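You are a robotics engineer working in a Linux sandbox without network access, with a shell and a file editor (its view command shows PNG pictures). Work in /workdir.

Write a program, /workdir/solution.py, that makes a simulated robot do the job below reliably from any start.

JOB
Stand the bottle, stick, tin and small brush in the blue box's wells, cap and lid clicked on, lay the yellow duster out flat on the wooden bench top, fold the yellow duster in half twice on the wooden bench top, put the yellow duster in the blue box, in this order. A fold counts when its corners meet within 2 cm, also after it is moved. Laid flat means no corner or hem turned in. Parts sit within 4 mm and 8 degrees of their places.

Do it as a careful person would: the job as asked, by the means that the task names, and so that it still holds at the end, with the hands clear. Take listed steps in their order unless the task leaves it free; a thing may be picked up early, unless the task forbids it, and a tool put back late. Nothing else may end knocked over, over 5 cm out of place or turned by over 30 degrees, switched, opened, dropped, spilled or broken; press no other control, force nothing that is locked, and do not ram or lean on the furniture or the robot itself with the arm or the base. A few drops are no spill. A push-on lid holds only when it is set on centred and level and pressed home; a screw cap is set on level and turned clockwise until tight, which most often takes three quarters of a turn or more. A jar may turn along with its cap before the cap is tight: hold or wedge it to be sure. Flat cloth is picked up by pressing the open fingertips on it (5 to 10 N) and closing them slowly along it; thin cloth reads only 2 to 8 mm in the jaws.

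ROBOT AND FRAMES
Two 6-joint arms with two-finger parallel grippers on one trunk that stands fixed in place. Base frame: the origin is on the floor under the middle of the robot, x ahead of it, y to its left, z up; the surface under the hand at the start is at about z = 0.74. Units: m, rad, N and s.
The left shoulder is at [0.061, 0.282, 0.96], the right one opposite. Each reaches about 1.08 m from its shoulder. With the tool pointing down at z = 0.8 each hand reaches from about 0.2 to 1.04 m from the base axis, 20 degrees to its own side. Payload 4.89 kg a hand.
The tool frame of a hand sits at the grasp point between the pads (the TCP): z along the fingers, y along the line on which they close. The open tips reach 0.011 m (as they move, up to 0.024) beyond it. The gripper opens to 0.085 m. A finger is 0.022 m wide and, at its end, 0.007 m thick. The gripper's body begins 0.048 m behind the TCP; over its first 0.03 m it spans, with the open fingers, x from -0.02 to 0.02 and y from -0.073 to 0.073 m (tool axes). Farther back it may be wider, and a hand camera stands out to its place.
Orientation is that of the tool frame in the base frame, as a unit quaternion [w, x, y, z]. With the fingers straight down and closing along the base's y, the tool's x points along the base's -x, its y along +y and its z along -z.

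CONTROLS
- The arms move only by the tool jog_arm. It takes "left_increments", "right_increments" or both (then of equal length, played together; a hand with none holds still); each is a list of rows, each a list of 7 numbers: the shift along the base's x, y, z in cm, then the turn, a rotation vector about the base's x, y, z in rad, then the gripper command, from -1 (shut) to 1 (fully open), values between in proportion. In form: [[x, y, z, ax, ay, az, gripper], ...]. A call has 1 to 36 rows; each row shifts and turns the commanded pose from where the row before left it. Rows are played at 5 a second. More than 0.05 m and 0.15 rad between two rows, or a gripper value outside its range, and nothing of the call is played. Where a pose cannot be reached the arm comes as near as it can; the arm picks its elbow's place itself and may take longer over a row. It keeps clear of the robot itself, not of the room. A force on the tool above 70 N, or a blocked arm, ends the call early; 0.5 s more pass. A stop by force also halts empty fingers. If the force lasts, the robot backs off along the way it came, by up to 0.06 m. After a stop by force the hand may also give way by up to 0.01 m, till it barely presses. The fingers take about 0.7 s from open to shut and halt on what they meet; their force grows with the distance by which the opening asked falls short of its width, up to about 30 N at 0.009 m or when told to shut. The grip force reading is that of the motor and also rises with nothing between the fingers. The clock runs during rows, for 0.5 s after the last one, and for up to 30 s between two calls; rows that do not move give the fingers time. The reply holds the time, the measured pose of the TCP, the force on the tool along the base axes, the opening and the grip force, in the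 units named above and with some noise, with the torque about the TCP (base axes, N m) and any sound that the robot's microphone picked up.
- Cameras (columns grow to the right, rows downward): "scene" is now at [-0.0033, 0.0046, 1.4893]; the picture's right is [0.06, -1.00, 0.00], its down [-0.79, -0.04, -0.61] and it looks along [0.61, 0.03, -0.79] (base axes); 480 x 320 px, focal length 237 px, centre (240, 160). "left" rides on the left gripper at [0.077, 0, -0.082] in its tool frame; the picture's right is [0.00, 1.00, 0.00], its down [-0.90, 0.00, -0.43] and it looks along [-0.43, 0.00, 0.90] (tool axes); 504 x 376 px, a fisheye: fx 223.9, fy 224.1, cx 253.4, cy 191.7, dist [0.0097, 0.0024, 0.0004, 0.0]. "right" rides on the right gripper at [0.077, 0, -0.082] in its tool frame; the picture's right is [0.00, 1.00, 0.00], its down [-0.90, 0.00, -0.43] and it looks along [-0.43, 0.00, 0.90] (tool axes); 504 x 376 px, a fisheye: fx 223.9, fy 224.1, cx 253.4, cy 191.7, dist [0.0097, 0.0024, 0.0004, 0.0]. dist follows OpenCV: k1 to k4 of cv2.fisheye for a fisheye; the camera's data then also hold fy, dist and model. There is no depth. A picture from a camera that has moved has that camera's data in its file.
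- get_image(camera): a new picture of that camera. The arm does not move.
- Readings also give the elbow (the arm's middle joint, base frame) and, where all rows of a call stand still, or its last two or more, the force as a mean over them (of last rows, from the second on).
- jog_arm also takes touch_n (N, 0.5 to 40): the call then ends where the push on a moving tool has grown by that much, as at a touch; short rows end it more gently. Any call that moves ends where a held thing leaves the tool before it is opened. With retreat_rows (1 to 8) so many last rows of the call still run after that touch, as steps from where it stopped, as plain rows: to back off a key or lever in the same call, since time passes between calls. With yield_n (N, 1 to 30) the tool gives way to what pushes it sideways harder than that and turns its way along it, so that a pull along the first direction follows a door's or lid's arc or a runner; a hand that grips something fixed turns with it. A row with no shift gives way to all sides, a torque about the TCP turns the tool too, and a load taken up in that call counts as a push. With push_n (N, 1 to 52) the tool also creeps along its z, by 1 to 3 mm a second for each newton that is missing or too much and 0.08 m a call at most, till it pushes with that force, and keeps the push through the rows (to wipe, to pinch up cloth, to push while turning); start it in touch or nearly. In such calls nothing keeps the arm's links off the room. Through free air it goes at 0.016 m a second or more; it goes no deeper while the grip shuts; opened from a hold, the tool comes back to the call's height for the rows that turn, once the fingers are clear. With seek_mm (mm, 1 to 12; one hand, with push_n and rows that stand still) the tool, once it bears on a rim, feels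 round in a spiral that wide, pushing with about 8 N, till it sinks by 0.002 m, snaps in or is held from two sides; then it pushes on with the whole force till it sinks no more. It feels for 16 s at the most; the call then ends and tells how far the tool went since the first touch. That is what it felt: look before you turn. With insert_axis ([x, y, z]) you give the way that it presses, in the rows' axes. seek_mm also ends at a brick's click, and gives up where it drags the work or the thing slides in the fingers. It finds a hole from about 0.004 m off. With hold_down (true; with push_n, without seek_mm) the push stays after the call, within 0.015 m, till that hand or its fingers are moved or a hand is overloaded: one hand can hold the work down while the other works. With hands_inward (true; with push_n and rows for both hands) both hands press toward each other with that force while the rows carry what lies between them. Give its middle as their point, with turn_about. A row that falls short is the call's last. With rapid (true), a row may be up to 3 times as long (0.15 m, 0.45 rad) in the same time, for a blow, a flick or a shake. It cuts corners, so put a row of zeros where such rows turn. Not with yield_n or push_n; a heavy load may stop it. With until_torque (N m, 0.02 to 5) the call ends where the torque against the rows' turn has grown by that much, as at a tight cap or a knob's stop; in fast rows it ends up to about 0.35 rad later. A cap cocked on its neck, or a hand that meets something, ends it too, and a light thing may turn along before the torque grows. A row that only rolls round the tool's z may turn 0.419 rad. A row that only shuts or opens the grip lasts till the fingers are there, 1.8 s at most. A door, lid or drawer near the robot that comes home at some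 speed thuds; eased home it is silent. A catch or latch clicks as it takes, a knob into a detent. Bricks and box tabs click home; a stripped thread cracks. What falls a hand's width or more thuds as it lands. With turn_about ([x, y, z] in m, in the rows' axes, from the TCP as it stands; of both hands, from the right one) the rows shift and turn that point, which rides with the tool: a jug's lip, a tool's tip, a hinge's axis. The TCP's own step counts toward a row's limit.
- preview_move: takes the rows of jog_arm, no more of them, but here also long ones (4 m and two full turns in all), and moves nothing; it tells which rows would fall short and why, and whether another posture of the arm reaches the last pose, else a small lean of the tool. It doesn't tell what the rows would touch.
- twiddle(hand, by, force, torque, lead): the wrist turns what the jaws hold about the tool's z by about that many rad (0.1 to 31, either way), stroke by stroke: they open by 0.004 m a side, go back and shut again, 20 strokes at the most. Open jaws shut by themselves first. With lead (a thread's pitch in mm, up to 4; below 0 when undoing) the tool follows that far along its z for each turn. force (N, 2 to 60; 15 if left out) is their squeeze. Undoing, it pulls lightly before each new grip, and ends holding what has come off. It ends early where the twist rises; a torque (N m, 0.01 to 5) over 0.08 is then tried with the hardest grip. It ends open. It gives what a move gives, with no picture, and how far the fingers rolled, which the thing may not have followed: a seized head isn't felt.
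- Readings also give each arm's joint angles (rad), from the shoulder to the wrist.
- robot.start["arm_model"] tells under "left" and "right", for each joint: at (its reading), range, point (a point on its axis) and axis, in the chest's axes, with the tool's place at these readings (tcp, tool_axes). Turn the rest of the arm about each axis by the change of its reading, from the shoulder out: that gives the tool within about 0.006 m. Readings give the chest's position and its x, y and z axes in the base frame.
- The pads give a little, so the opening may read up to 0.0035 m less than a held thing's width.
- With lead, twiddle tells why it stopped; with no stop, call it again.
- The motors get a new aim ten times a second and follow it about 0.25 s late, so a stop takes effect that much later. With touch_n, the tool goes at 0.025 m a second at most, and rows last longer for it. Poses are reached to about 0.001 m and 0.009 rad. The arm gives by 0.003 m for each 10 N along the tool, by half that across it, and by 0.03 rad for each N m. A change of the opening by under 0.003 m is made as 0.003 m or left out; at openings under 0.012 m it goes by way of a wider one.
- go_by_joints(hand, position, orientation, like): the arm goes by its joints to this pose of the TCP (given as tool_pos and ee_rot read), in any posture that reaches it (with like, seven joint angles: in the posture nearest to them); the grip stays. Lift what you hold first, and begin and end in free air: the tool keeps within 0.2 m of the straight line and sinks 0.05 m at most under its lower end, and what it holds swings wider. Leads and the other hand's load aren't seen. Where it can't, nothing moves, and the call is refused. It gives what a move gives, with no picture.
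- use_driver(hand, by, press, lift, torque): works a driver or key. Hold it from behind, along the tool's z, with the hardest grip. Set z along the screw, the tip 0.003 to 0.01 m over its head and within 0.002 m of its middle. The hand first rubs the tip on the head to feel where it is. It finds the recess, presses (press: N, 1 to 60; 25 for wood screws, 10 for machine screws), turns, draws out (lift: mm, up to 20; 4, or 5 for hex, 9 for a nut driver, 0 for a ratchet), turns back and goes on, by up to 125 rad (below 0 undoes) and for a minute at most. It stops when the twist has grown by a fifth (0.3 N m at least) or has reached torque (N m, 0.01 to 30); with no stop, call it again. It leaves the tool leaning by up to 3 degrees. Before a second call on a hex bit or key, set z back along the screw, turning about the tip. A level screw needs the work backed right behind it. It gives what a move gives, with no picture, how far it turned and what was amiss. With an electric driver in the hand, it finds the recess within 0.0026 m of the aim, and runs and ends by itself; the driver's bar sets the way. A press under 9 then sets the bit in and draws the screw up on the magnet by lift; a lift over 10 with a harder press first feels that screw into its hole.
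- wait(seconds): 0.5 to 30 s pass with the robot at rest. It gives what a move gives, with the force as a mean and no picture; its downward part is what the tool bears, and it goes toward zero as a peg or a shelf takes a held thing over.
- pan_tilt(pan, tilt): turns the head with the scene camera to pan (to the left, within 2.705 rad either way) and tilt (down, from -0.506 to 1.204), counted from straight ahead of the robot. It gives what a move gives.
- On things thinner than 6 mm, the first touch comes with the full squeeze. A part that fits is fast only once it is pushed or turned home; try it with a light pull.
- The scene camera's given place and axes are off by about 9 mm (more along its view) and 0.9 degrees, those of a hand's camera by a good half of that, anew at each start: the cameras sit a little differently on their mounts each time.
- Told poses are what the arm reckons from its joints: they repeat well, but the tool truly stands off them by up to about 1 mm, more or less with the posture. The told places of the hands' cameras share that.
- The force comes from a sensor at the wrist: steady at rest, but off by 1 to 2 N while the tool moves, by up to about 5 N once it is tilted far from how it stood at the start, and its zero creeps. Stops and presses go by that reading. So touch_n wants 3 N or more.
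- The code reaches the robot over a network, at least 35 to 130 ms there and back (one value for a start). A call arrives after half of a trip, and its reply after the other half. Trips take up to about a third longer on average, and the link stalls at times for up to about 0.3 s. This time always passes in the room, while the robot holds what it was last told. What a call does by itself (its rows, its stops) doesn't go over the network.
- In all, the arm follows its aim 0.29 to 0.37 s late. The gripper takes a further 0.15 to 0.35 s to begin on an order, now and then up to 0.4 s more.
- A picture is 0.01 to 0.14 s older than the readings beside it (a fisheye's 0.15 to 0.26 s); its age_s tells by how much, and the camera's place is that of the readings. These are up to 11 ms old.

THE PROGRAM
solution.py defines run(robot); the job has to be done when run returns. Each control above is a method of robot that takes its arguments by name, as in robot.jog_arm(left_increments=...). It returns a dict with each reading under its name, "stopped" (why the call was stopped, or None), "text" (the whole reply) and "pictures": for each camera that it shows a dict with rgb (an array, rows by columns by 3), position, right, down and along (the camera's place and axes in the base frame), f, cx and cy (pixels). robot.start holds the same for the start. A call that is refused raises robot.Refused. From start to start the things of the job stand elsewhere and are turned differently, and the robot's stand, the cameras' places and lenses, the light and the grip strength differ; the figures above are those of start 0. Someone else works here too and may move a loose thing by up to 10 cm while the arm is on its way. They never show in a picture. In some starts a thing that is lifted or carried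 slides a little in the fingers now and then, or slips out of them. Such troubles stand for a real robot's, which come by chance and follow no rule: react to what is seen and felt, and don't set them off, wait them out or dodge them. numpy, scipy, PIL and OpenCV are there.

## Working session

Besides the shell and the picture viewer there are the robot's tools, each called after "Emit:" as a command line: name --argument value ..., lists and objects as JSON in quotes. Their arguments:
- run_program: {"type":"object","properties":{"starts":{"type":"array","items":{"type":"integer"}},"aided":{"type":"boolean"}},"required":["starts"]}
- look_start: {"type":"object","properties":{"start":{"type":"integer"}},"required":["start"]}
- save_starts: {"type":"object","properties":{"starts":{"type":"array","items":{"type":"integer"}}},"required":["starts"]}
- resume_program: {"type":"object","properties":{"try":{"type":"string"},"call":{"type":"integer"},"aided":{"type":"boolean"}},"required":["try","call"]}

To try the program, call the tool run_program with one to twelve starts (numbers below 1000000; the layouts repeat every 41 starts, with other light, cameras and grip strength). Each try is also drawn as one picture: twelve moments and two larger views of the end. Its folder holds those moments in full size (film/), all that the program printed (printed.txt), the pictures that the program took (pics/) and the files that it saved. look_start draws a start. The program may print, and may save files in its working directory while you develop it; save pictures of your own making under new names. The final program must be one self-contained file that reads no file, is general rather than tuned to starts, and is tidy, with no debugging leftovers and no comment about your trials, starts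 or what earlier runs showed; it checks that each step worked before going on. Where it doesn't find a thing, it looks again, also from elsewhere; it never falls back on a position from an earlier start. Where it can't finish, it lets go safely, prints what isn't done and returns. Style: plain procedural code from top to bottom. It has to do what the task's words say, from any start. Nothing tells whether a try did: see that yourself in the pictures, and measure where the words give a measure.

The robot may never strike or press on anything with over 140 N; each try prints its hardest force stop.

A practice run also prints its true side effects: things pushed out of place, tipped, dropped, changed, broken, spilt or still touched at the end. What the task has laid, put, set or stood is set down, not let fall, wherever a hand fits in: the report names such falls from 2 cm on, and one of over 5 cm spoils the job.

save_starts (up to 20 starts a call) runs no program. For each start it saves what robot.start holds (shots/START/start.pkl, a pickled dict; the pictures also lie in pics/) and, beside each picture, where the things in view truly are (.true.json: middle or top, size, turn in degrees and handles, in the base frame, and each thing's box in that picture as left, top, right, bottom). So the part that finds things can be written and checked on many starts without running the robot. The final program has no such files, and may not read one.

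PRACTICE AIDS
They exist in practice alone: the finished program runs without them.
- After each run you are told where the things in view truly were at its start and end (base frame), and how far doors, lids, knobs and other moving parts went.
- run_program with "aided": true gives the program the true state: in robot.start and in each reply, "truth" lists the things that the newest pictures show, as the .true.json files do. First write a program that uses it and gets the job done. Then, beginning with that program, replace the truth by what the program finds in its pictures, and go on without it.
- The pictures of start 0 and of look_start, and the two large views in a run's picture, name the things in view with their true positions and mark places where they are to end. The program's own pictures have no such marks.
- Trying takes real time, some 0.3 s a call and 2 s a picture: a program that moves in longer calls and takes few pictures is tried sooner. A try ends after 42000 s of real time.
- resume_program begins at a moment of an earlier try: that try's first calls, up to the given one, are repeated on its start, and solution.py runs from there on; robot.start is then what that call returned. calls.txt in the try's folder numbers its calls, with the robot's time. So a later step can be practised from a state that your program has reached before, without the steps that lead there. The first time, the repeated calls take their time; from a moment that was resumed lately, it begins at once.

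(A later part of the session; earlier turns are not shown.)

```bash
cd /workdir/dev; wc -l p*.py dbg*.py; cat p0_head.py p1_motion.py
```

```text
   85 p0_head.py
  214 p1_motion.py
  139 p2_vision.py
  241 p3_find.py
  169 p4_hands.py
  341 p5_parts.py
   57 p6_cloth.py
  287 p7_flat.py
  131 p8_fold.py
   23 p9_run.py
   42 dbg.py
   41 dbg_cloth.py
   14 dbg_parts.py
   19 dbg_prev.py
    8 dbg_skip.py
   22 dbg_top.py
    1 dbg_v.py
   17 dbg_var.py
 1851 total
"""Pack the care kit, lay the duster out flat, fold it twice and put it in the box."""
import math
from types import SimpleNamespace

import cv2
import numpy as np
from scipy.ndimage import gaussian_filter1d
from scipy.optimize import least_squares
from scipy.spatial.transform import Rotation

HANDS = ("left", "right")
SIDE = {"left": 1.0, "right": -1.0}
UP = np.array([0.0, 0.0, 1.0])
TABLE = 0.74
FULL_OPEN = 0.085
CAMERA_AT = np.array([0.078, 0.0, -0.0809])
CAMERA_AXES = np.array([[0.0, -0.9027, -0.4303], [1.0, 0.0, 0.0], [0.0, -0.4303, 0.9027]])
LONGEST_STRETCH = 0.808
NO_LEAN = np.zeros(2)
PARK = {"left": np.array([0.45, 0.36, 1.02]), "right": np.array([0.42, -0.5, 1.02])}
LOOKOUTS = (("right", 0.42, 0.32), ("left", 0.34, 0.6), ("left", 0.16, 0.52), ("left", 0.16, 0.26))

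BENCH_WIDTH = 0.8
BOX = (0.1537, 0.1162)
FOAM = 0.031
FOAM_EDGE = 0.075
WELL_LINE = 0.113
WELL_FLOOR = 0.014
LANE = 0.52
DUSTER = 0.31
OVERHANG = 0.022
INSET = 0.026
TURN_SLIP = 1.09
CLAMP = {"left": (-math.pi / 2, np.array([1.1, 0.0])), "right": (math.pi / 2 + 0.2, np.array([0.69, 0.14]))}
FLAP = (0.001, 0.006)
ARC = ((0.05, 0.04, 0.35), (0.2, 0.075, 0.7), (0.5, 0.09, 1), (0.75, 0.058, 1), (0.9, 0.027, 1), (0.98, 0.018, 1))
SCOOP = ((-0.004, -0.028), (-0.005, -0.016), (-0.011, -0.005), (-0.009, 0.001), (-0.003, 0.002))

# A colour: how its tints (red/green, green/blue, brightness) differ from the wood's, and their tolerances.
WOOD = ((0.0, 0.0, 0.0), (0.07, 0.1, 0.6))
BLUE = ((-0.45, -0.6, -0.2), (0.25, 0.25, 0.9))
YELLOW = ((0.04, 0.75, -0.45), (0.17, 0.4, 1.0))
GREEN = ((-0.55, 0.05, -0.4), (0.3, 0.25, 0.9))
BROWN = ((0.15, -0.15, -0.95), (0.3, 0.25, 0.5))
DARK = ((-0.1, -0.2, -1.3), (0.3, 0.35, 0.75))
GREY_FOAM = ((-0.18, -0.3, -0.65), (0.14, 0.17, 0.45))

# A part: its height, its colour and the patch that has it, its tiers (radius or half sides, foot, top),
# how far below its top the fingertips hold it, and either its well (offset along the row of wells, size)
# or the part that it closes and how high its foot sits above that part's.
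PARTS = {
    "bottle": SimpleNamespace(
        size=0.019, height=0.1, colour=((-0.11, -0.2, 0.0), (0.1, 0.14, 0.55)), patch=(0.019, 0.01, 0.078),
        tiers=[(0.019, 0.0, 0.068), (0.0135, 0.088, 0.088), (0.0067, 0.0995, 0.0995)],
        depth=0.048, well=(0.0805, 0.0203), closes=()),
    "stick": SimpleNamespace(
        size=0.0105, height=0.058, colour=((0.7, -0.16, -0.5), (0.42, 0.25, 0.9)), patch=(0.0105, 0.006, 0.058),
        tiers=[(0.0097, 0.0, 0.0575), (0.0097, 0.0575, 0.0575)],
        depth=0.024, well=(0.0294, 0.01126), closes=()),
    "tin": SimpleNamespace(
        size=0.024, height=0.038, colour=((0.0, 0.24, 0.18), (0.11, 0.17, 0.35)), patch=(0.02, 0.038, 0.038),
        tiers=[(0.0228, 0.0, 0.029), (0.0207, 0.0375, 0.0375)],
        depth=0.017, well=(-0.0256, 0.0253), closes=()),
    "brush": SimpleNamespace(
        size=(0.0275, 0.0135), height=0.034, colour=((0.16, 0.1, -0.25), (0.105, 0.2, 0.65)), patch=((0.0275, 0.0135), 0.03, 0.03),
        tiers=[((0.0275, 0.0135), 0.017, 0.032)],
        depth=0.013, well=(-0.0856, (0.0289, 0.0149)), closes=()),
    "cap": SimpleNamespace(
        size=0.017, height=0.027, colour=((-0.55, 0.1, -0.4), (0.36, 0.3, 0.9)), patch=(0.017, 0.0, 0.027),
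        tiers=[(0.0166, 0.0, 0.0265), (0.0166, 0.0265, 0.0265)],
        depth=0.016, well=None, closes=("bottle", 0.078)),
    "lid": SimpleNamespace(
        size=0.025, height=0.011, colour=((-0.14, -0.24, 0.2), (0.1, 0.17, 0.5)), patch=(0.025, 0.011, 0.011),
        tiers=[(0.0243, 0.009, 0.0102)],
        depth=0.008, well=None, closes=("tin", 0.03)),
}

# A part that topples easily: how far from its foot it is held as it lies, and the stripes across it
# (colour, start and end from the foot, half width, weight).
TOPPLED = {
    "bottle": (0.046, [(PARTS["bottle"].colour, 0.002, 0.072, 0.019, 0.75), (PARTS["bottle"].colour, 0.078, 0.099, 0.009, 0.25)]),
    "stick": (0.034, [(DARK, 0.0, 0.007, 0.01, 0.25), (PARTS["stick"].colour, 0.008, 0.058, 0.0105, 0.75)]),
    "brush": (0.024, [(DARK, 0.0, 0.016, 0.026, 0.5), (PARTS["brush"].colour, 0.017, 0.034, 0.0275, 0.5)]),
}

st = SimpleNamespace()


class Trouble(Exception):
    """A step that did not work."""


# ---------------------------------------------------------------- geometry

def wrap(angle, period=2 * math.pi):
    return (angle + period / 2) % period - period / 2


def heading(angle):
    return np.array([math.cos(angle), math.sin(angle), 0.0])


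def bearing(vector):
    return math.atan2(vector[1], vector[0])


def unit(vector):
    return vector / np.linalg.norm(vector)


def at_height(point, z):
    return np.array([point[0], point[1], z])


def flat_distance(a, b):
    return math.hypot(a[0] - b[0], a[1] - b[1])


def attitude(yaw, lean=NO_LEAN):
    """Tool pointing down, camera on the side opposite to yaw, fingers then leant along lean."""
    return (Rotation.from_rotvec([lean[1], -lean[0], 0.0])
            * Rotation.from_euler("yz", [math.pi, yaw]))


def yaw_and_lean(rotation):
    z = rotation.as_matrix()[:, 2]
    lean = z[:2] * math.atan2(math.hypot(z[0], z[1]), -z[2]) / max(math.hypot(z[0], z[1]), 1e-9)
    upright = Rotation.from_rotvec([-lean[1], lean[0], 0.0]) * rotation
    return bearing(-upright.as_matrix()[:, 0]), lean


def tip_length(opening):
    """How far the fingertips reach beyond the TCP at this opening."""
    return math.sqrt(0.0571 ** 2 - (opening / 2 - 0.005) ** 2) - 0.0328


def on_bench(u, v, z=TABLE):
    """A point u from the bench's near end and v from its front edge towards the wall."""
    return at_height(st.bench_corner + u * heading(st.bench_yaw) + v * heading(st.bench_yaw + math.pi / 2), z)


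def bench_uv(points):
    offset = np.asarray(points)[..., :2] - st.bench_corner[:2]
    return np.stack([offset @ heading(st.bench_yaw)[:2], offset @ heading(st.bench_yaw + math.pi / 2)[:2]], -1)


# ---------------------------------------------------------------- the arms' shape and reach

def shoulder(hand):
    return np.array([0.06, 0.42 * SIDE[hand], 0.96])


def arm_heading(hand, wrist):
    d = wrist - shoulder(hand)
    return bearing(d) + SIDE[hand] * math.asin(min(1.0, 0.133 / math.hypot(d[0], d[1])))


def arm_shape(hand, position, rotation):
    """Stretch of the arm, roll of its last joint and balls (x, y, z, radius) that cover its links."""
    axes = rotation.as_matrix()
    z = axes[:, 2]
    wrist = position - 0.242 * z
    angle = arm_heading(hand, wrist)
    ahead, across = heading(angle), heading(angle + math.pi / 2)
    outward = SIDE[hand] * across
    link = np.cross(z, across)
    link /= np.linalg.norm(link)
    inner = wrist - 0.1 * link
    r, h = (inner - shoulder(hand)) @ ahead, inner[2] - 0.96
    stretch = math.hypot(r, h)
    roll = math.atan2(np.cross(link, axes[:, 0]) @ z, -axes[:, 0] @ link)
    rise = math.atan2(h, r) + math.acos(min(1.0, (0.425 ** 2 + stretch ** 2 - 0.392 ** 2) / (0.85 * stretch)))
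    elbow = shoulder(hand) + 0.425 * (math.cos(rise) * ahead + math.sin(rise) * UP)
    outer = inner + 0.127 * outward
    balls = [[*(elbow + (outer - elbow) * s), 0.05] for s in (0.25, 0.5, 0.75)]
    balls += [[*elbow, 0.075], [*(elbow - 0.138 * outward), 0.075], [*outer, 0.06],
              [*(inner + 0.06 * outward), 0.045], [*inner, 0.05], [*(inner - 0.02 * link), 0.05],
              [*wrist, 0.05], [*(position - 0.17 * z), 0.042], [*(position - 0.11 * z), 0.042],
              [*(position + axes @ CAMERA_AT), 0.028]]
    return stretch, roll, np.array(balls)


def wall_gap(balls):
    return float(np.min(BENCH_WIDTH - bench_uv(balls)[:, 1] - balls[:, 3]))


def can_reach(hand, position, yaw, lean=NO_LEAN):
    stretch, roll, balls = arm_shape(hand, position, attitude(yaw, lean))
    over_bench = bench_uv(balls)[:, 0] + balls[:, 3] > -0.008
    return (0.2 < stretch < LONGEST_STRETCH and abs(roll) < 2.95 and wall_gap(balls) > 0.012
            and np.all((balls[:, 2] - balls[:, 3])[over_bench] > TABLE + 0.008))


def least_lean(hand, position, yaw, lean=NO_LEAN, most=1.05):
    """The lean nearest to the wished one with which the hand gets there, or None."""
    out = heading(bearing(position - shoulder(hand)))[:2]
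    to_wall = heading(st.bench_yaw + math.pi / 2)[:2]
    for amount in np.arange(0.0, most, 0.05):
        for way in (out, (out + to_wall) / np.linalg.norm(out + to_wall), to_wall):
            if can_reach(hand, position, yaw, lean + amount * way):
                return lean + amount * way
    return None


# ---------------------------------------------------------------- moving

def keep(reply):
    st.reply = reply
    st.heard += [line for line in reply["text"].splitlines() if line.startswith("heard")]
    return reply


def tool_position(hand):
    return np.array(st.reply[hand + "_tool_pos"])


def tool_rotation(hand):
    w, x, y, z = st.reply[hand + "_ee_rot"]
    return Rotation.from_quat([x, y, z, w])


def tool_yaw(hand):
    return yaw_and_lean(tool_rotation(hand))[0]


def opening(hand):
    return st.reply[hand + "_opening"]


def grip_command(width):
    return float(np.clip(2 * width / FULL_OPEN - 1, -1, 1))


def still_rows(hand, count):
    return [[0.0] * 6 + [st.grip[hand]]] * count


def play(rows, **options):
    """Play rows for one or both hands, in calls of at most 36; returns why they stopped, or None."""
    for first in range(0, len(next(iter(rows.values()))), 36):
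        part = {hand: [[float(x) for x in row] for row in rows[hand][first:first + 36]] for hand in rows}
        try:
            reply = keep(st.robot.jog_arm(**{hand + "_increments": part[hand] for hand in part}, **options))
        except st.robot.Refused as refusal:
            raise Trouble(str(refusal)) from refusal
        for hand in part:
            st.grip[hand] = part[hand][-1][6]
        if reply["stopped"]:
            if "left the tool" in reply["stopped"]:
                raise Trouble("it slipped out of the fingers")
            return reply["stopped"]
    return None


def unwound(hand, position, yaw):
    """The yaw, counted so that the way to it does not cross the last joint's stop."""
    middle = arm_heading(hand, position)
    return middle + wrap(yaw - middle)


def path_rows(paths, step):
    """Rows that lead the hands together through their lists of (position, yaw, lean)."""
    rows, now = {hand: [] for hand in paths}, {}
    for hand in paths:
        yaw, lean = yaw_and_lean(tool_rotation(hand))
        now[hand] = np.r_[tool_position(hand), unwound(hand, tool_position(hand), yaw), lean]
    for poses in zip(*paths.values()):
        goal = {hand: np.r_[p, unwound(hand, p, yaw), lean] for hand, (p, yaw, lean) in zip(paths, poses)}
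        count = math.ceil(max(max(np.linalg.norm(way[:3]) / step, (abs(way[3]) + np.linalg.norm(way[4:])) / 0.145, 1)
                              for way in (goal[hand] - now[hand] for hand in paths)))
        for hand in paths:
            way = np.linspace(now[hand], goal[hand], count + 1)
            for a, b in zip(way, way[1:]):
                turn = attitude(b[3], b[4:]) * attitude(a[3], a[4:]).inv()
                rows[hand].append(np.r_[100 * (b - a)[:3], turn.as_rotvec(), st.grip[hand]].tolist())
        now = goal
    return rows


def travel(paths, step=0.045, rest=0, **options):
    rows = path_rows(paths, step)
    return play({hand: rows[hand] + still_rows(hand, rest) for hand in rows}, **options)


def pose(hand, position, yaw, lean=NO_LEAN):
    """A pose at this place that the hand can take, leaning no more than it must."""
    found = least_lean(hand, position, yaw, lean)
    if found is None:
        raise Trouble("the %s hand cannot reach %s" % (hand, np.round(position, 2)))
    return position, yaw, found


def shift(hand, by, step=0.045, rest=0, **options):
    return travel({hand: [(tool_position(hand) + by, *yaw_and_lean(tool_rotation(hand)))]}, step, rest, **options)


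def set_jaws(hands, width, count=1):
    goal = grip_command(width)
    play({hand: [[0.0] * 6 + [g] for g in np.linspace(st.grip[hand], goal, count + 1)[1:]] for hand in hands})
```

```bash
cd /workdir/dev; cat p8_fold.py p9_run.py
```

```text
# ---------------------------------------------------------------- folding the duster and putting it away

def hang_over_end(shape, lane):
    """Slide the duster till its near edge hangs a little over the bench's end; returns its shape, as if it lay flat."""
    lengths = {hand: flat_distance(shape.far[hand], shape.near[hand]) for hand in HANDS}
    for _ in range(3):
        near = (shape.near["left"] + shape.near["right"]) / 2
        askew = bearing(shape.near["left"] - shape.near["right"]) - math.pi / 2
        place = near + 0.055 * heading(askew)[:2]
        slide(place, 0.0, [0.055 - OVERHANG, lane] - place, -askew)
        shape = see_shape((lengths["left"] / 2, lane), max(shape.sides))
        for hand in HANDS:
            shape.near[hand] = shape.far[hand] + lengths[hand] * unit(shape.near[hand] - shape.far[hand])
        if all(abs(shape.near[hand][0] + OVERHANG) < 0.006 for hand in HANDS):
            break
    return shape


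def scoop_pose(place, height, yaw, lean, width):
    """The pose in which the lower finger's tip is at this height over a place."""
    yaw, lean = st.bench_yaw + yaw, bench_lean(lean)
    _, y, z = attitude(yaw, lean).as_matrix().T
    return on_bench(*place, TABLE + height) + width / 2 * y * np.sign(y[2]) - tip_length(width) * z, yaw, lean


def clamp_edge(shape):
    """Scoop the overhanging edge up and take it flat between the jaws, near its ends."""
    width, across = 0.06, {hand: shape.near[hand][1] - SIDE[hand] * INSET for hand in HANDS}
    for hand in HANDS:
        st.grip[hand] = grip_command(width)
    lead({hand: [tip_pose(hand, (-0.02, across[hand] + 0.04 * SIDE[hand]), 0.17, CLAMP[hand][0], 0.4 * CLAMP[hand][1])]
          for hand in HANDS}, 0.045)
    for way, step in ((((-0.03, 0.04), (-0.028, -0.028), (-0.012, -0.028)), 0.025), (SCOOP, 0.008)):
        lead({hand: [scoop_pose((u, across[hand]), height, *CLAMP[hand], width) for u, height in way] for hand in HANDS}, step)
    rows = {}
    for hand in HANDS:
        widths = [width, 0.048, 0.036, 0.025, 0.014, 0.0]
        way = [tool_position(hand)] + [scoop_pose((SCOOP[-1][0], across[hand]), SCOOP[-1][1], *CLAMP[hand], w)[0]
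                                       for w in widths[1:]]
        rows[hand] = [[*(100 * (b - a)), 0, 0, 0, grip_command(w)] for a, b, w in zip(way, way[1:], widths[1:])]
        rows[hand] += [[0.0] * 6 + [-1.0]] * 4
    play(rows)
    if not all(holds_cloth(hand) for hand in HANDS):
        raise Trouble("the jaws did not catch the duster's edge")


def blend(first, second, share):
    return tuple(a + share * (b - a) for a, b in zip(first, second))


def upright(hand, width):
    """Yaw and lean of a hand that holds an edge of this width with its fingers down, clear of the other hand."""
    return -SIDE[hand] * math.pi / 2, np.array([0.0, 0.3 * (hand == "right" and width < 0.2)])


def see_corner(hand, near):
    """Where the hand's camera shows the corner of the duster that lies just ahead of its fingers."""
    view = look(hand)
    points = grid_points(on_bench(*near, TABLE + 0.002), st.bench_yaw, 0.03, 0.03, 0.0005)
    places = bench_uv(points[is_duster(view, points)]) * [1, SIDE[hand]]
    places = places[places[:, 0] > tip_place(hand)[0] + 0.006]
    return np.percentile(places, 98, axis=0) * [1, SIDE[hand]] if len(places) > 100 else near


def check_folded(shape, length, width):
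    if np.any(shape.sides > [length + 0.011, width + 0.014]) or min(shape.sides) < DUSTER / 2 - 0.012 or shape.gap > 0.017:
        raise Trouble("the corners of the folded duster do not meet")
    return shape


def fold(shape, lane, width):
    """Fold the duster's near half over its far half; returns its new shape."""
    shape = hang_over_end(shape, lane)
    clamp_edge(shape)
    starts = {hand: tip_place(hand) for hand in HANDS}
    grips = {hand: (starts[hand] - shape.near[hand]) * [-1, 1] - [FLAP[width < 0.2], 0.0] for hand in HANDS}
    lead({hand: [tip_pose(hand, starts[hand] + share * (shape.far[hand] + grips[hand] - starts[hand]), height,
                          *blend(CLAMP[hand], upright(hand, width), turned)) for share, height, turned in ARC]
          for hand in HANDS}, 0.02)
    for height in (0.012, 0.005):
        lead({hand: [tip_pose(hand, see_corner(hand, shape.far[hand]) + grips[hand],
                              height + 0.025 * upright(hand, width)[1][1], *upright(hand, width))] for hand in HANDS}, 0.005)
    let_go(HANDS, 0.075)
    park("right")
    return check_folded(see_shape((0.7 * DUSTER, lane), 0.8 * width), DUSTER / 2, width)


def quarter_turn(shape, lane):
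    """Turn the folded duster so that its left edge is the near one; returns its new shape."""
    middle = np.array([DUSTER / 2 + 0.03, lane])
    slide(shape.middle, shape.yaw, middle - shape.middle, math.pi / 2 - shape.yaw)
    return see_shape(middle, DUSTER)


def put_in_box(shape, lane):
    """Carry the folded duster by its last crease, and trail it into the box."""
    clamp_edge(hang_over_end(shape, lane))
    turn, span, paths = st.box_yaw - st.bench_yaw, span_held(), {}
    for hand in HANDS:
        yaw, lean = upright(hand, span)
        paths[hand] = [tip_pose(hand, tip_place(hand) + [u, 0.0], height, *blend(CLAMP[hand], (yaw, lean), turned))
                       for u, height, turned in ((0.01, 0.04, 0.3), (0.06, 0.12, 0.6), (0.1, 0.2, 0.7))]
        for u, height, tilt in ((0.05, 0.2, 0.3), (0.05, 0.165, 0.3), (-0.04, 0.07, 0.45), (-0.082, 0.026, 0.5)):
            paths[hand].append(tip_pose(hand, bench_uv(in_box(u, SIDE[hand] * span / 2, 0.0)), height, yaw + turn,
                                        (lean + [tilt, 0.0]) @ plane_axes(turn)))
    lead(paths, 0.02)
    set_jaws(HANDS, 0.03)
    back = [*(-0.4 * heading(st.box_yaw)[:2]), 0.1, 0, 0, 0, grip_command(0.03)]
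    play({hand: still_rows(hand, 2) + [back] * 4 for hand in HANDS})
    lift_off(HANDS)
    park("right")
    middle = bench_uv(in_box(-0.039, 0.0, 0.0))
    if flat_distance(check_folded(see_shape(middle, DUSTER / 2), DUSTER / 2 + 0.003, DUSTER / 2).middle, middle) > 0.032:
        raise Trouble("the duster does not lie within the box")


def pack_duster():
    st.patches.pop("duster", None)
    lane = LANE - 0.04
    for _ in range(10):
        try:
            shape = fold(lay_out(), LANE, DUSTER)
            shape = fold(quarter_turn(shape, lane), lane, DUSTER / 2)
            put_in_box(shape, lane)
            return
        except Trouble as trouble:
            print("duster:", trouble)
            put_duster_down()
    raise Trouble("the duster is not folded and in the box")


# ---------------------------------------------------------------- the job

def begin(robot):
    st.robot, st.heard, st.done, st.rounds = robot, [], [], 0
    st.grip, st.load = {hand: 1.0 for hand in HANDS}, {hand: None for hand in HANDS}
    st.mounts, st.mistakes = {hand: [] for hand in HANDS}, {name: [] for name in PARTS}
    st.places, st.patches = {}, {}
    keep(robot.start)


def run(robot):
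    begin(robot)
    try:
        first_look()
        for name in PARTS:
            pack_part(name)
        pack_duster()
    except Trouble as trouble:
        print("Not done:", trouble)
    for hand in HANDS:
        park(hand)
```

```bash
cd /workdir/dev; cat p6_cloth.py p7_flat.py
```

```text
# ---------------------------------------------------------------- handling the duster

def holds_cloth(hand):
    return opening(hand) > 0.0005


def level_pose(hand, points, yaw, width):
    """The pose nearest to upright at this yaw that has both open fingertips on the first point, and serves for the others."""
    options = [(2 * abs(tilt) + abs(turn) + flip / 3, yaw + turn + flip, tilt) for flip in (0.0, math.pi)
               for turn in np.arange(-3, 4) * 0.4 for tilt in np.arange(-14, 15) * 0.05]
    for _, yaw, tilt in sorted(options):
        lean = tilt * heading(yaw)[:2]
        back = 0.011 * abs(math.sin(tilt)) * UP - attitude(yaw, lean).apply([0, 0, tip_length(width)])
        if all(can_reach(hand, point + back + z * UP, yaw, lean) for point in points for z in (0.0, 0.07)):
            return points[0] + back, yaw, lean
    raise Trouble("the %s hand cannot reach the duster" % hand)


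def come_down(hand, position, yaw, lean):
    """Bring the hand over a pose and lower it till it touches."""
    approach(hand, position + 0.06 * UP, yaw, lean)
    travel({hand: [(position + 0.022 * UP, yaw, lean)]}, 0.02)
    play({hand: [[0, 0, -0.4, 0, 0, 0, st.grip[hand]]] * 8}, touch_n=4)


def pinch(hand, point, yaw, width, inward=np.zeros(3)):
    """Press the open fingertips on the cloth and close them along it; tells whether they hold cloth.

    The finger on the inward side, if one is given, stays where it is.
    """
    st.grip[hand] = grip_command(width)
    position, yaw, lean = level_pose(hand, [at_height(point, TABLE)], yaw, width)
    come_down(hand, position, yaw, lean)
    widths = [*np.linspace(width, 0.014, round((width - 0.014) / 0.006) + 1), 0.0]
    closing = heading(yaw + math.pi / 2)
    drift = 50 * np.sign(inward @ closing) * closing
    rows = [[*(drift * (a - b)), 0, 0, 0, grip_command(b)] for a, b in zip(widths, widths[1:])]
    play({hand: still_rows(hand, 3) + rows + [[0.0] * 6 + [-1.0]] * 4}, push_n=7)
    return holds_cloth(hand)


def pull_duster_from(place):
    """Draw the duster a few centimetres away from a part that it covers."""
    cloth = np.c_[st.patches["duster"][0], np.full(len(st.patches["duster"][0]), TABLE)]
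    near = cloth[np.linalg.norm(cloth - place, axis=1) < 0.1]
    if len(near):
        away = heading(bearing(near.mean(0) - place))
        yaw = bearing(away) - math.pi / 2
        hand = min(HANDS, key=lambda hand: flat_distance(shoulder(hand), place))
        park(HANDS[hand == "left"])
        if pinch(hand, place + 0.06 * away, yaw + math.pi * (abs(wrap(yaw - arm_heading(hand, place))) > 1.6), 0.04):
            shift(hand, 0.02 * UP + 0.045 * away, 0.012)
            shift(hand, 0.015 * (away - UP), 0.012)
        set_jaws([hand], 0.04)
        shift(hand, 0.08 * UP, 0.02)


# ---------------------------------------------------------------- seeing the duster

def is_duster(view, points):
    tint = sample(view.tint, project(view, points), np.nan)
    return (tint[..., 1] > 0.27) & (tint[..., 0] > -0.2)


def duster_outline(view):
    """The outline, as u and v on the bench, of the largest yellow patch in the view."""
    points = grid_points(on_bench(0.25, BENCH_WIDTH / 2, TABLE + 0.003), st.bench_yaw, 0.35, BENCH_WIDTH / 2, 0.001)
    mask = cv2.morphologyEx(np.uint8(is_duster(view, points)), cv2.MORPH_OPEN, np.ones((3, 3)))
    outlines = cv2.findContours(mask, cv2.RETR_EXTERNAL, cv2.CHAIN_APPROX_NONE)[0]
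    outline = max(outlines, key=cv2.contourArea, default=None)
    if outline is None or cv2.contourArea(outline) < 3000:
        raise Trouble("the duster is not to be seen")
    return bench_uv(points[outline[:, 0, 1], outline[:, 0, 0]])


def see_duster(hand, place, height=0.36, yaw=0.0):
    """Look down on this place of the bench, from nearer the shoulder if need be; returns the duster's outline."""
    st.grip[hand], yaw = 1.0, st.bench_yaw + yaw
    target = on_bench(*place) + 0.03 * heading(yaw)
    out = heading(bearing(target - shoulder(hand)))
    for tilt in np.arange(0.0, 0.8, 0.05):
        position = target + height * (math.cos(tilt) * UP - math.sin(tilt) * out)
        if can_reach(hand, position, yaw, tilt * out[:2]):
            approach(hand, position, yaw, tilt * out[:2])
            return duster_outline(look(hand))
    raise Trouble("the %s hand cannot look at the duster" % hand)


def find_duster():
    """The duster's outline, wherever on the work place it lies."""
    for place in ((0.18, LANE), (0.3, 0.3), (0.15, 0.25)):
        try:
            outline = see_duster("left", place)
        except Trouble:
            continue
        middle = (outline.min(0) + outline.max(0)) / 2
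        return outline if flat_distance(middle, place) < 0.12 else see_duster("left", middle)
    raise Trouble("the duster is not to be seen")


def plane_axes(yaw):
    return np.array([heading(yaw)[:2], heading(yaw + math.pi / 2)[:2]])


def sharpest_tip(outline):
    """The point of the outline's hull, clear of the box and the bench's end, with the least cloth round about it."""
    disc = np.concatenate([rim(radius, 0.0, 36)[0][:, :2] for radius in (0.025, 0.04)])
    border, cylinders = np.float32(outline[::4]), posts()
    tips = [tip for tip in cv2.convexHull(border)[:, 0]
            if tip[0] > 0.02 and clearance(np.array([[*on_bench(*tip), 0.035]]), cylinders) > 0]
    return min(tips, default=None,
               key=lambda tip: sum(cv2.pointPolygonTest(border, tuple(spot), False) > 0 for spot in tip + disc))


def outline_corner(points):
    """Where the two edges meet, for an outline that has its corner at about the origin and its inside below zero."""
    nearest = points[np.argmin(np.linalg.norm(points, axis=1))]
    edges = [points[(points[:, k] > points[:, 1 - k]) & (np.abs(points[:, 1 - k] + 0.024) < 0.015), k] for k in (0, 1)]
    if min(len(edge) for edge in edges) < 10:
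        return nearest
    corner = np.array([np.median(edge) for edge in edges])
    return corner if flat_distance(corner, nearest) < 0.012 else nearest


def shape_of(outline):
    """The rectangle that fits the outline, the outline's near and far corners on each hand's side, and the worst gap."""
    middle, _, angle = cv2.minAreaRect(np.float32(outline))
    yaw = wrap(math.radians(angle), math.pi / 2)

    def misfit(numbers):
        return np.max(np.abs((outline - numbers[:2]) @ plane_axes(numbers[2]).T) - numbers[3:], 1)

    guess = [*middle, yaw, *np.abs((outline - middle) @ plane_axes(yaw).T).max(0)]
    numbers = least_squares(misfit, guess, loss="soft_l1", f_scale=0.001).x
    middle, axes, half = numbers[:2], plane_axes(numbers[2]), numbers[3:]
    corners, gaps = [], [np.abs(misfit(numbers)).max()]
    for signs in np.array([[-1, 1], [-1, -1], [1, 1], [1, -1]]):
        points = (outline - middle) @ axes.T * signs - half
        corners.append(middle + (outline_corner(points) + half) * signs @ axes)
        gaps.append(np.linalg.norm(points, axis=1).min())
    return SimpleNamespace(middle=middle, yaw=numbers[2], sides=2 * half, gap=max(gaps), area=cv2.contourArea(np.float32(outline)),
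                           near=dict(zip(HANDS, corners[:2])), far=dict(zip(HANDS, corners[2:])))


# ---------------------------------------------------------------- laying the duster out

def bench_lean(lean):
    return lean @ plane_axes(st.bench_yaw)


def tip_pose(hand, place, height, yaw, lean=NO_LEAN):
    """The pose with the shut fingertips at this height over a place; place, yaw and lean count from the bench."""
    tip, yaw, lean = on_bench(*place, TABLE + height), st.bench_yaw + yaw, bench_lean(lean)
    _, _, lean = pose(hand, tip - attitude(yaw, lean).apply([0, 0, tip_length(0.0)]), yaw, lean)
    return tip - attitude(yaw, lean).apply([0, 0, tip_length(0.0)]), yaw, lean


def tip_place(hand):
    return bench_uv(tool_position(hand) + tool_rotation(hand).apply([0, 0, tip_length(0.0)]))


def span_held():
    return flat_distance(tip_place("left"), tip_place("right"))


def lead(paths, step=0.03):
    """Lead the hands through their poses, and make sure that they got there."""
    stopped = travel(paths, step)
    if stopped or any(np.linalg.norm(tool_position(hand) - paths[hand][-1][0]) > 0.012 for hand in paths):
        raise Trouble(stopped or "the hands did not get where they should")


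def carry(hand, stations, step=0.03):
    """Lead one hand with the cloth through stations of (place, height, yaw)."""
    lead({hand: [tip_pose(hand, *station) for station in stations]}, step)


def carry_between(span, stations, step=0.03):
    """Lead both hands, span apart and facing each other, through stations of (middle, height, yaw of the right)."""
    lead({hand: [tip_pose(hand, middle + SIDE[hand] * span / 2 * heading(yaw)[:2], height, yaw + math.pi * (hand == "left"))
                 for middle, height, yaw in stations] for hand in HANDS}, step)


def lift_and_stretch(middle, height, yaw):
    """Lift the duster with both hands and draw them apart till it is taut; returns a span just short of that."""
    left, right = tip_place("left"), tip_place("right")
    carry_between(max(span_held() - 0.015, 0.17),
                  [((left + right) / 2, height / 2, bearing(left - right)), (middle, height, yaw)], 0.04)
    along = 0.4 * heading(st.bench_yaw + yaw)
    play({hand: [[*(SIDE[hand] * along), 0, 0, 0, -1.0]] * 25 for hand in HANDS}, touch_n=3.5)
    return span_held() - 0.012


def lift_off(hands):
    """Raise the hands off the duster, and draw them in a little."""
    play({hand: [[*(-0.6 * heading(bearing(tool_position(hand) - shoulder(hand)))[:2]), 2.5, 0, 0, 0, st.grip[hand]]] * 3
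          for hand in hands})


def let_go(hands, width=0.05):
    set_jaws(hands, width)
    play({hand: still_rows(hand, 2) for hand in hands})
    lift_off(hands)


def take_cloth(hand, place, yaw, inward=np.zeros(2)):
    """Pinch the duster at a place; after a miss, once more, wider and further inward."""
    for wider in (0.0, 0.015):
        if pinch(hand, on_bench(*(place + 0.8 * wider * inward)), st.bench_yaw + yaw, 0.044 + wider,
                 on_bench(*inward) - on_bench(0.0, 0.0)):
            return
        let_go([hand])
    raise Trouble("the fingers did not catch the duster")


def outline_ring(outline, tip, radius):
    return outline[np.abs(np.linalg.norm(outline - tip, axis=1) - radius) < 0.003]


def take_tip(outline, tip, bite):
    """Pinch the duster with the left hand inside a tip of its outline, or in its middle if there is none."""
    if tip is None:
        take_cloth("left", outline.mean(0), 0.0)
    else:
        inward = unit(outline_ring(outline, tip, 0.04).mean(0) - tip)
        take_cloth("left", tip + bite * inward, bearing(inward))


def take_hem(hand, outline, corner, towards, distance=0.022):
    """Pinch the hem that leads from a corner towards a place, so that the ridge between the fingers runs along it."""
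    along, inward = plane_axes(bearing(towards - corner))
    inward *= np.sign((outline.mean(0) - corner) @ inward)
    take_cloth(hand, corner + distance * along + 0.031 * inward, bearing(along), inward)


def trail_from_corner(outline):
    """Hang the duster from a tip and trail it over the bench top. Its tail is a corner: go on till the held tip is one too."""
    tip, yaw, landing = sharpest_tip(outline), -0.72, np.array([0.38, LANE - 0.16])
    along = heading(yaw)[:2]
    for bite, length in ((0.026, 0.35), (0.026, 0.33), (0.045, 0.32), (0.026, 0.31), (0.045, 0.3)):
        take_tip(outline, tip, bite)
        carry("left", [(tip_place("left"), 0.3, tool_yaw("left") - st.bench_yaw), (landing, 0.42, yaw)], 0.045)
        carry("left", [(landing - way * along, height, yaw)
                       for way, height in ((0.1, 0.32), (0.22, 0.19), (0.33, 0.07), (0.4, 0.04), (0.48, 0.03))], 0.035)
        outline = see_duster("right", landing - 0.12 * along, 0.24, yaw + math.pi)
        tip = max(outline, key=lambda place: (place - landing) @ along)
        if flat_distance(tip, tip_place("left")) > length:
            return outline, tip
        let_go(["left"])
        park("right")
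    raise Trouble("no corner of the duster was found")


def take_two_corners(outline):
    """Hang the duster from a corner and from a hem beside the opposite one: a neighbouring corner hangs lowest."""
    outline, tail = trail_from_corner(outline)
    aside = plane_axes(bearing(tip_place("left") - tail))[1]
    hem = max(outline_ring(outline, tail, 0.1), key=lambda place: abs((place - tail) @ aside) - 0.2 * place[1])
    take_hem("right", outline, tail, hem, 0.1)
    across, start, yaw = heading(math.pi / 4)[:2], np.array([0.03, LANE - 0.17]), 3 * math.pi / 4
    span = lift_and_stretch(start + 0.03 * across, 0.28, yaw)
    carry_between(span, [(start + way * across, height, yaw) for way, height in
                         ((0.0, 0.25), (0.07, 0.17), (0.16, 0.08), (0.22, 0.04), (0.31, 0.03))], 0.025)
    let_go(["right"])
    outline = see_duster("right", start + 0.1 * across, 0.24, math.pi / 2)
    take_hem("right", outline, outline[np.argmin(outline @ across)], tip_place("left"))


def draw_sheet(span, stations):
    carry_between(span, [(np.array([u, LANE]), height, math.pi / 2) for u, height in stations], 0.025)


def lay_sheet():
    """Trail the duster, hanging from two corners, along the bench top, and let the held hem fall open over its end."""
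    span = lift_and_stretch(np.array([0.33, LANE]), 0.31, math.pi / 2)
    if not 0.17 < span < 0.31:
        raise Trouble("the hands do not hold two neighbouring corners")
    draw_sheet(span, ((0.36, 0.29), (0.31, 0.24), (0.2, 0.14), (0.1, 0.05), (0.05, 0.025), (-0.02, 0.018)))
    let_go(HANDS)
    park("right")


def slide(place, yaw, by, turn=0.0):
    """Press the left hand's open fingertips on the flat duster, and shift and turn it with them."""
    st.grip["left"] = 1.0
    by = by * (1 + 0.005 / max(np.linalg.norm(by), 0.04))
    come_down("left", *level_pose("left", [on_bench(*place), on_bench(*(place + by))], st.bench_yaw + yaw, FULL_OPEN))
    count = max(2, math.ceil(np.linalg.norm(by) / 0.012), math.ceil(abs(turn) / 0.08))
    step = [*(100 * by @ plane_axes(st.bench_yaw) / count), 0, 0, 0, TURN_SLIP * turn / count, 1.0]
    play({"left": still_rows("left", 2) + [step] * count + still_rows("left", 1)}, push_n=4)
    lift_off(["left"])


def see_shape(middle, length):
    """The duster's shape, seen from no higher than its length asks."""
    return shape_of(see_duster("left", middle, 0.09 + length))


def put_duster_down():
    """Leave the duster on the bench top, whichever hands hold it."""
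    holding = [hand for hand in HANDS if st.grip[hand] == -1]
    try:
        if holding:
            play({hand: [[0, 0, 2.5, 0, 0, 0, -1.0]] * 3 for hand in holding})
        if len(holding) == 2:
            draw_sheet(np.clip(span_held(), 0.13, 0.24), ((0.08, 0.2), (0.3, 0.035)))
        elif holding:
            hand, other = holding[0], HANDS[holding[0] == "left"]
            approach(other, *(tip_pose(other, (-0.03, LANE + 0.15), 0.3, 0.0) if other == "left" else (PARK[other], 0.0)))
            carry(hand, [((u, LANE - 0.08), height, tool_yaw(hand) - st.bench_yaw) for u, height in ((0.1, 0.22), (0.3, 0.035))])
    except Trouble as trouble:
        print("duster:", trouble)
    set_jaws(HANDS, 0.05)
    for hand in HANDS:
        if tool_position(hand)[2] < TABLE + 0.12:
            shift(hand, 0.1 * UP, 0.025)
    park("right")


def lay_out():
    """Lay the duster out flat; returns its shape."""
    park("right")
    for attempt in range(8):
        outline = find_duster()
        shape = shape_of(outline)
        if outline[:, 0].min() < 0.003 and shape.area > 0.035:
            far = (shape.far["left"] + shape.far["right"]) / 2
            turn = np.clip(math.pi / 2 - bearing(shape.far["left"] - shape.far["right"]), -0.3, 0.3)
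            slide(far - [0.045, 0.0], 0.0, [max(DUSTER + 0.022, far[0] + 0.02), LANE] - far, turn)
            outline = find_duster()
            shape = shape_of(outline)
        if min(shape.sides) > DUSTER - 0.012 and shape.gap < 0.012 + 0.001 * attempt:
            return shape
        ends = max([(shape.near["left"], shape.near["right"]), (shape.near["right"], shape.far["right"])],
                   key=lambda ends: flat_distance(*ends))
        if flat_distance(*ends) > 0.25 and shape.area > 0.055 and attempt != 4:
            take_hem("left", outline, *ends)
            take_hem("right", outline, *ends[::-1])
        else:
            take_two_corners(outline)
        lay_sheet()
    raise Trouble("the duster does not lie flat")
```

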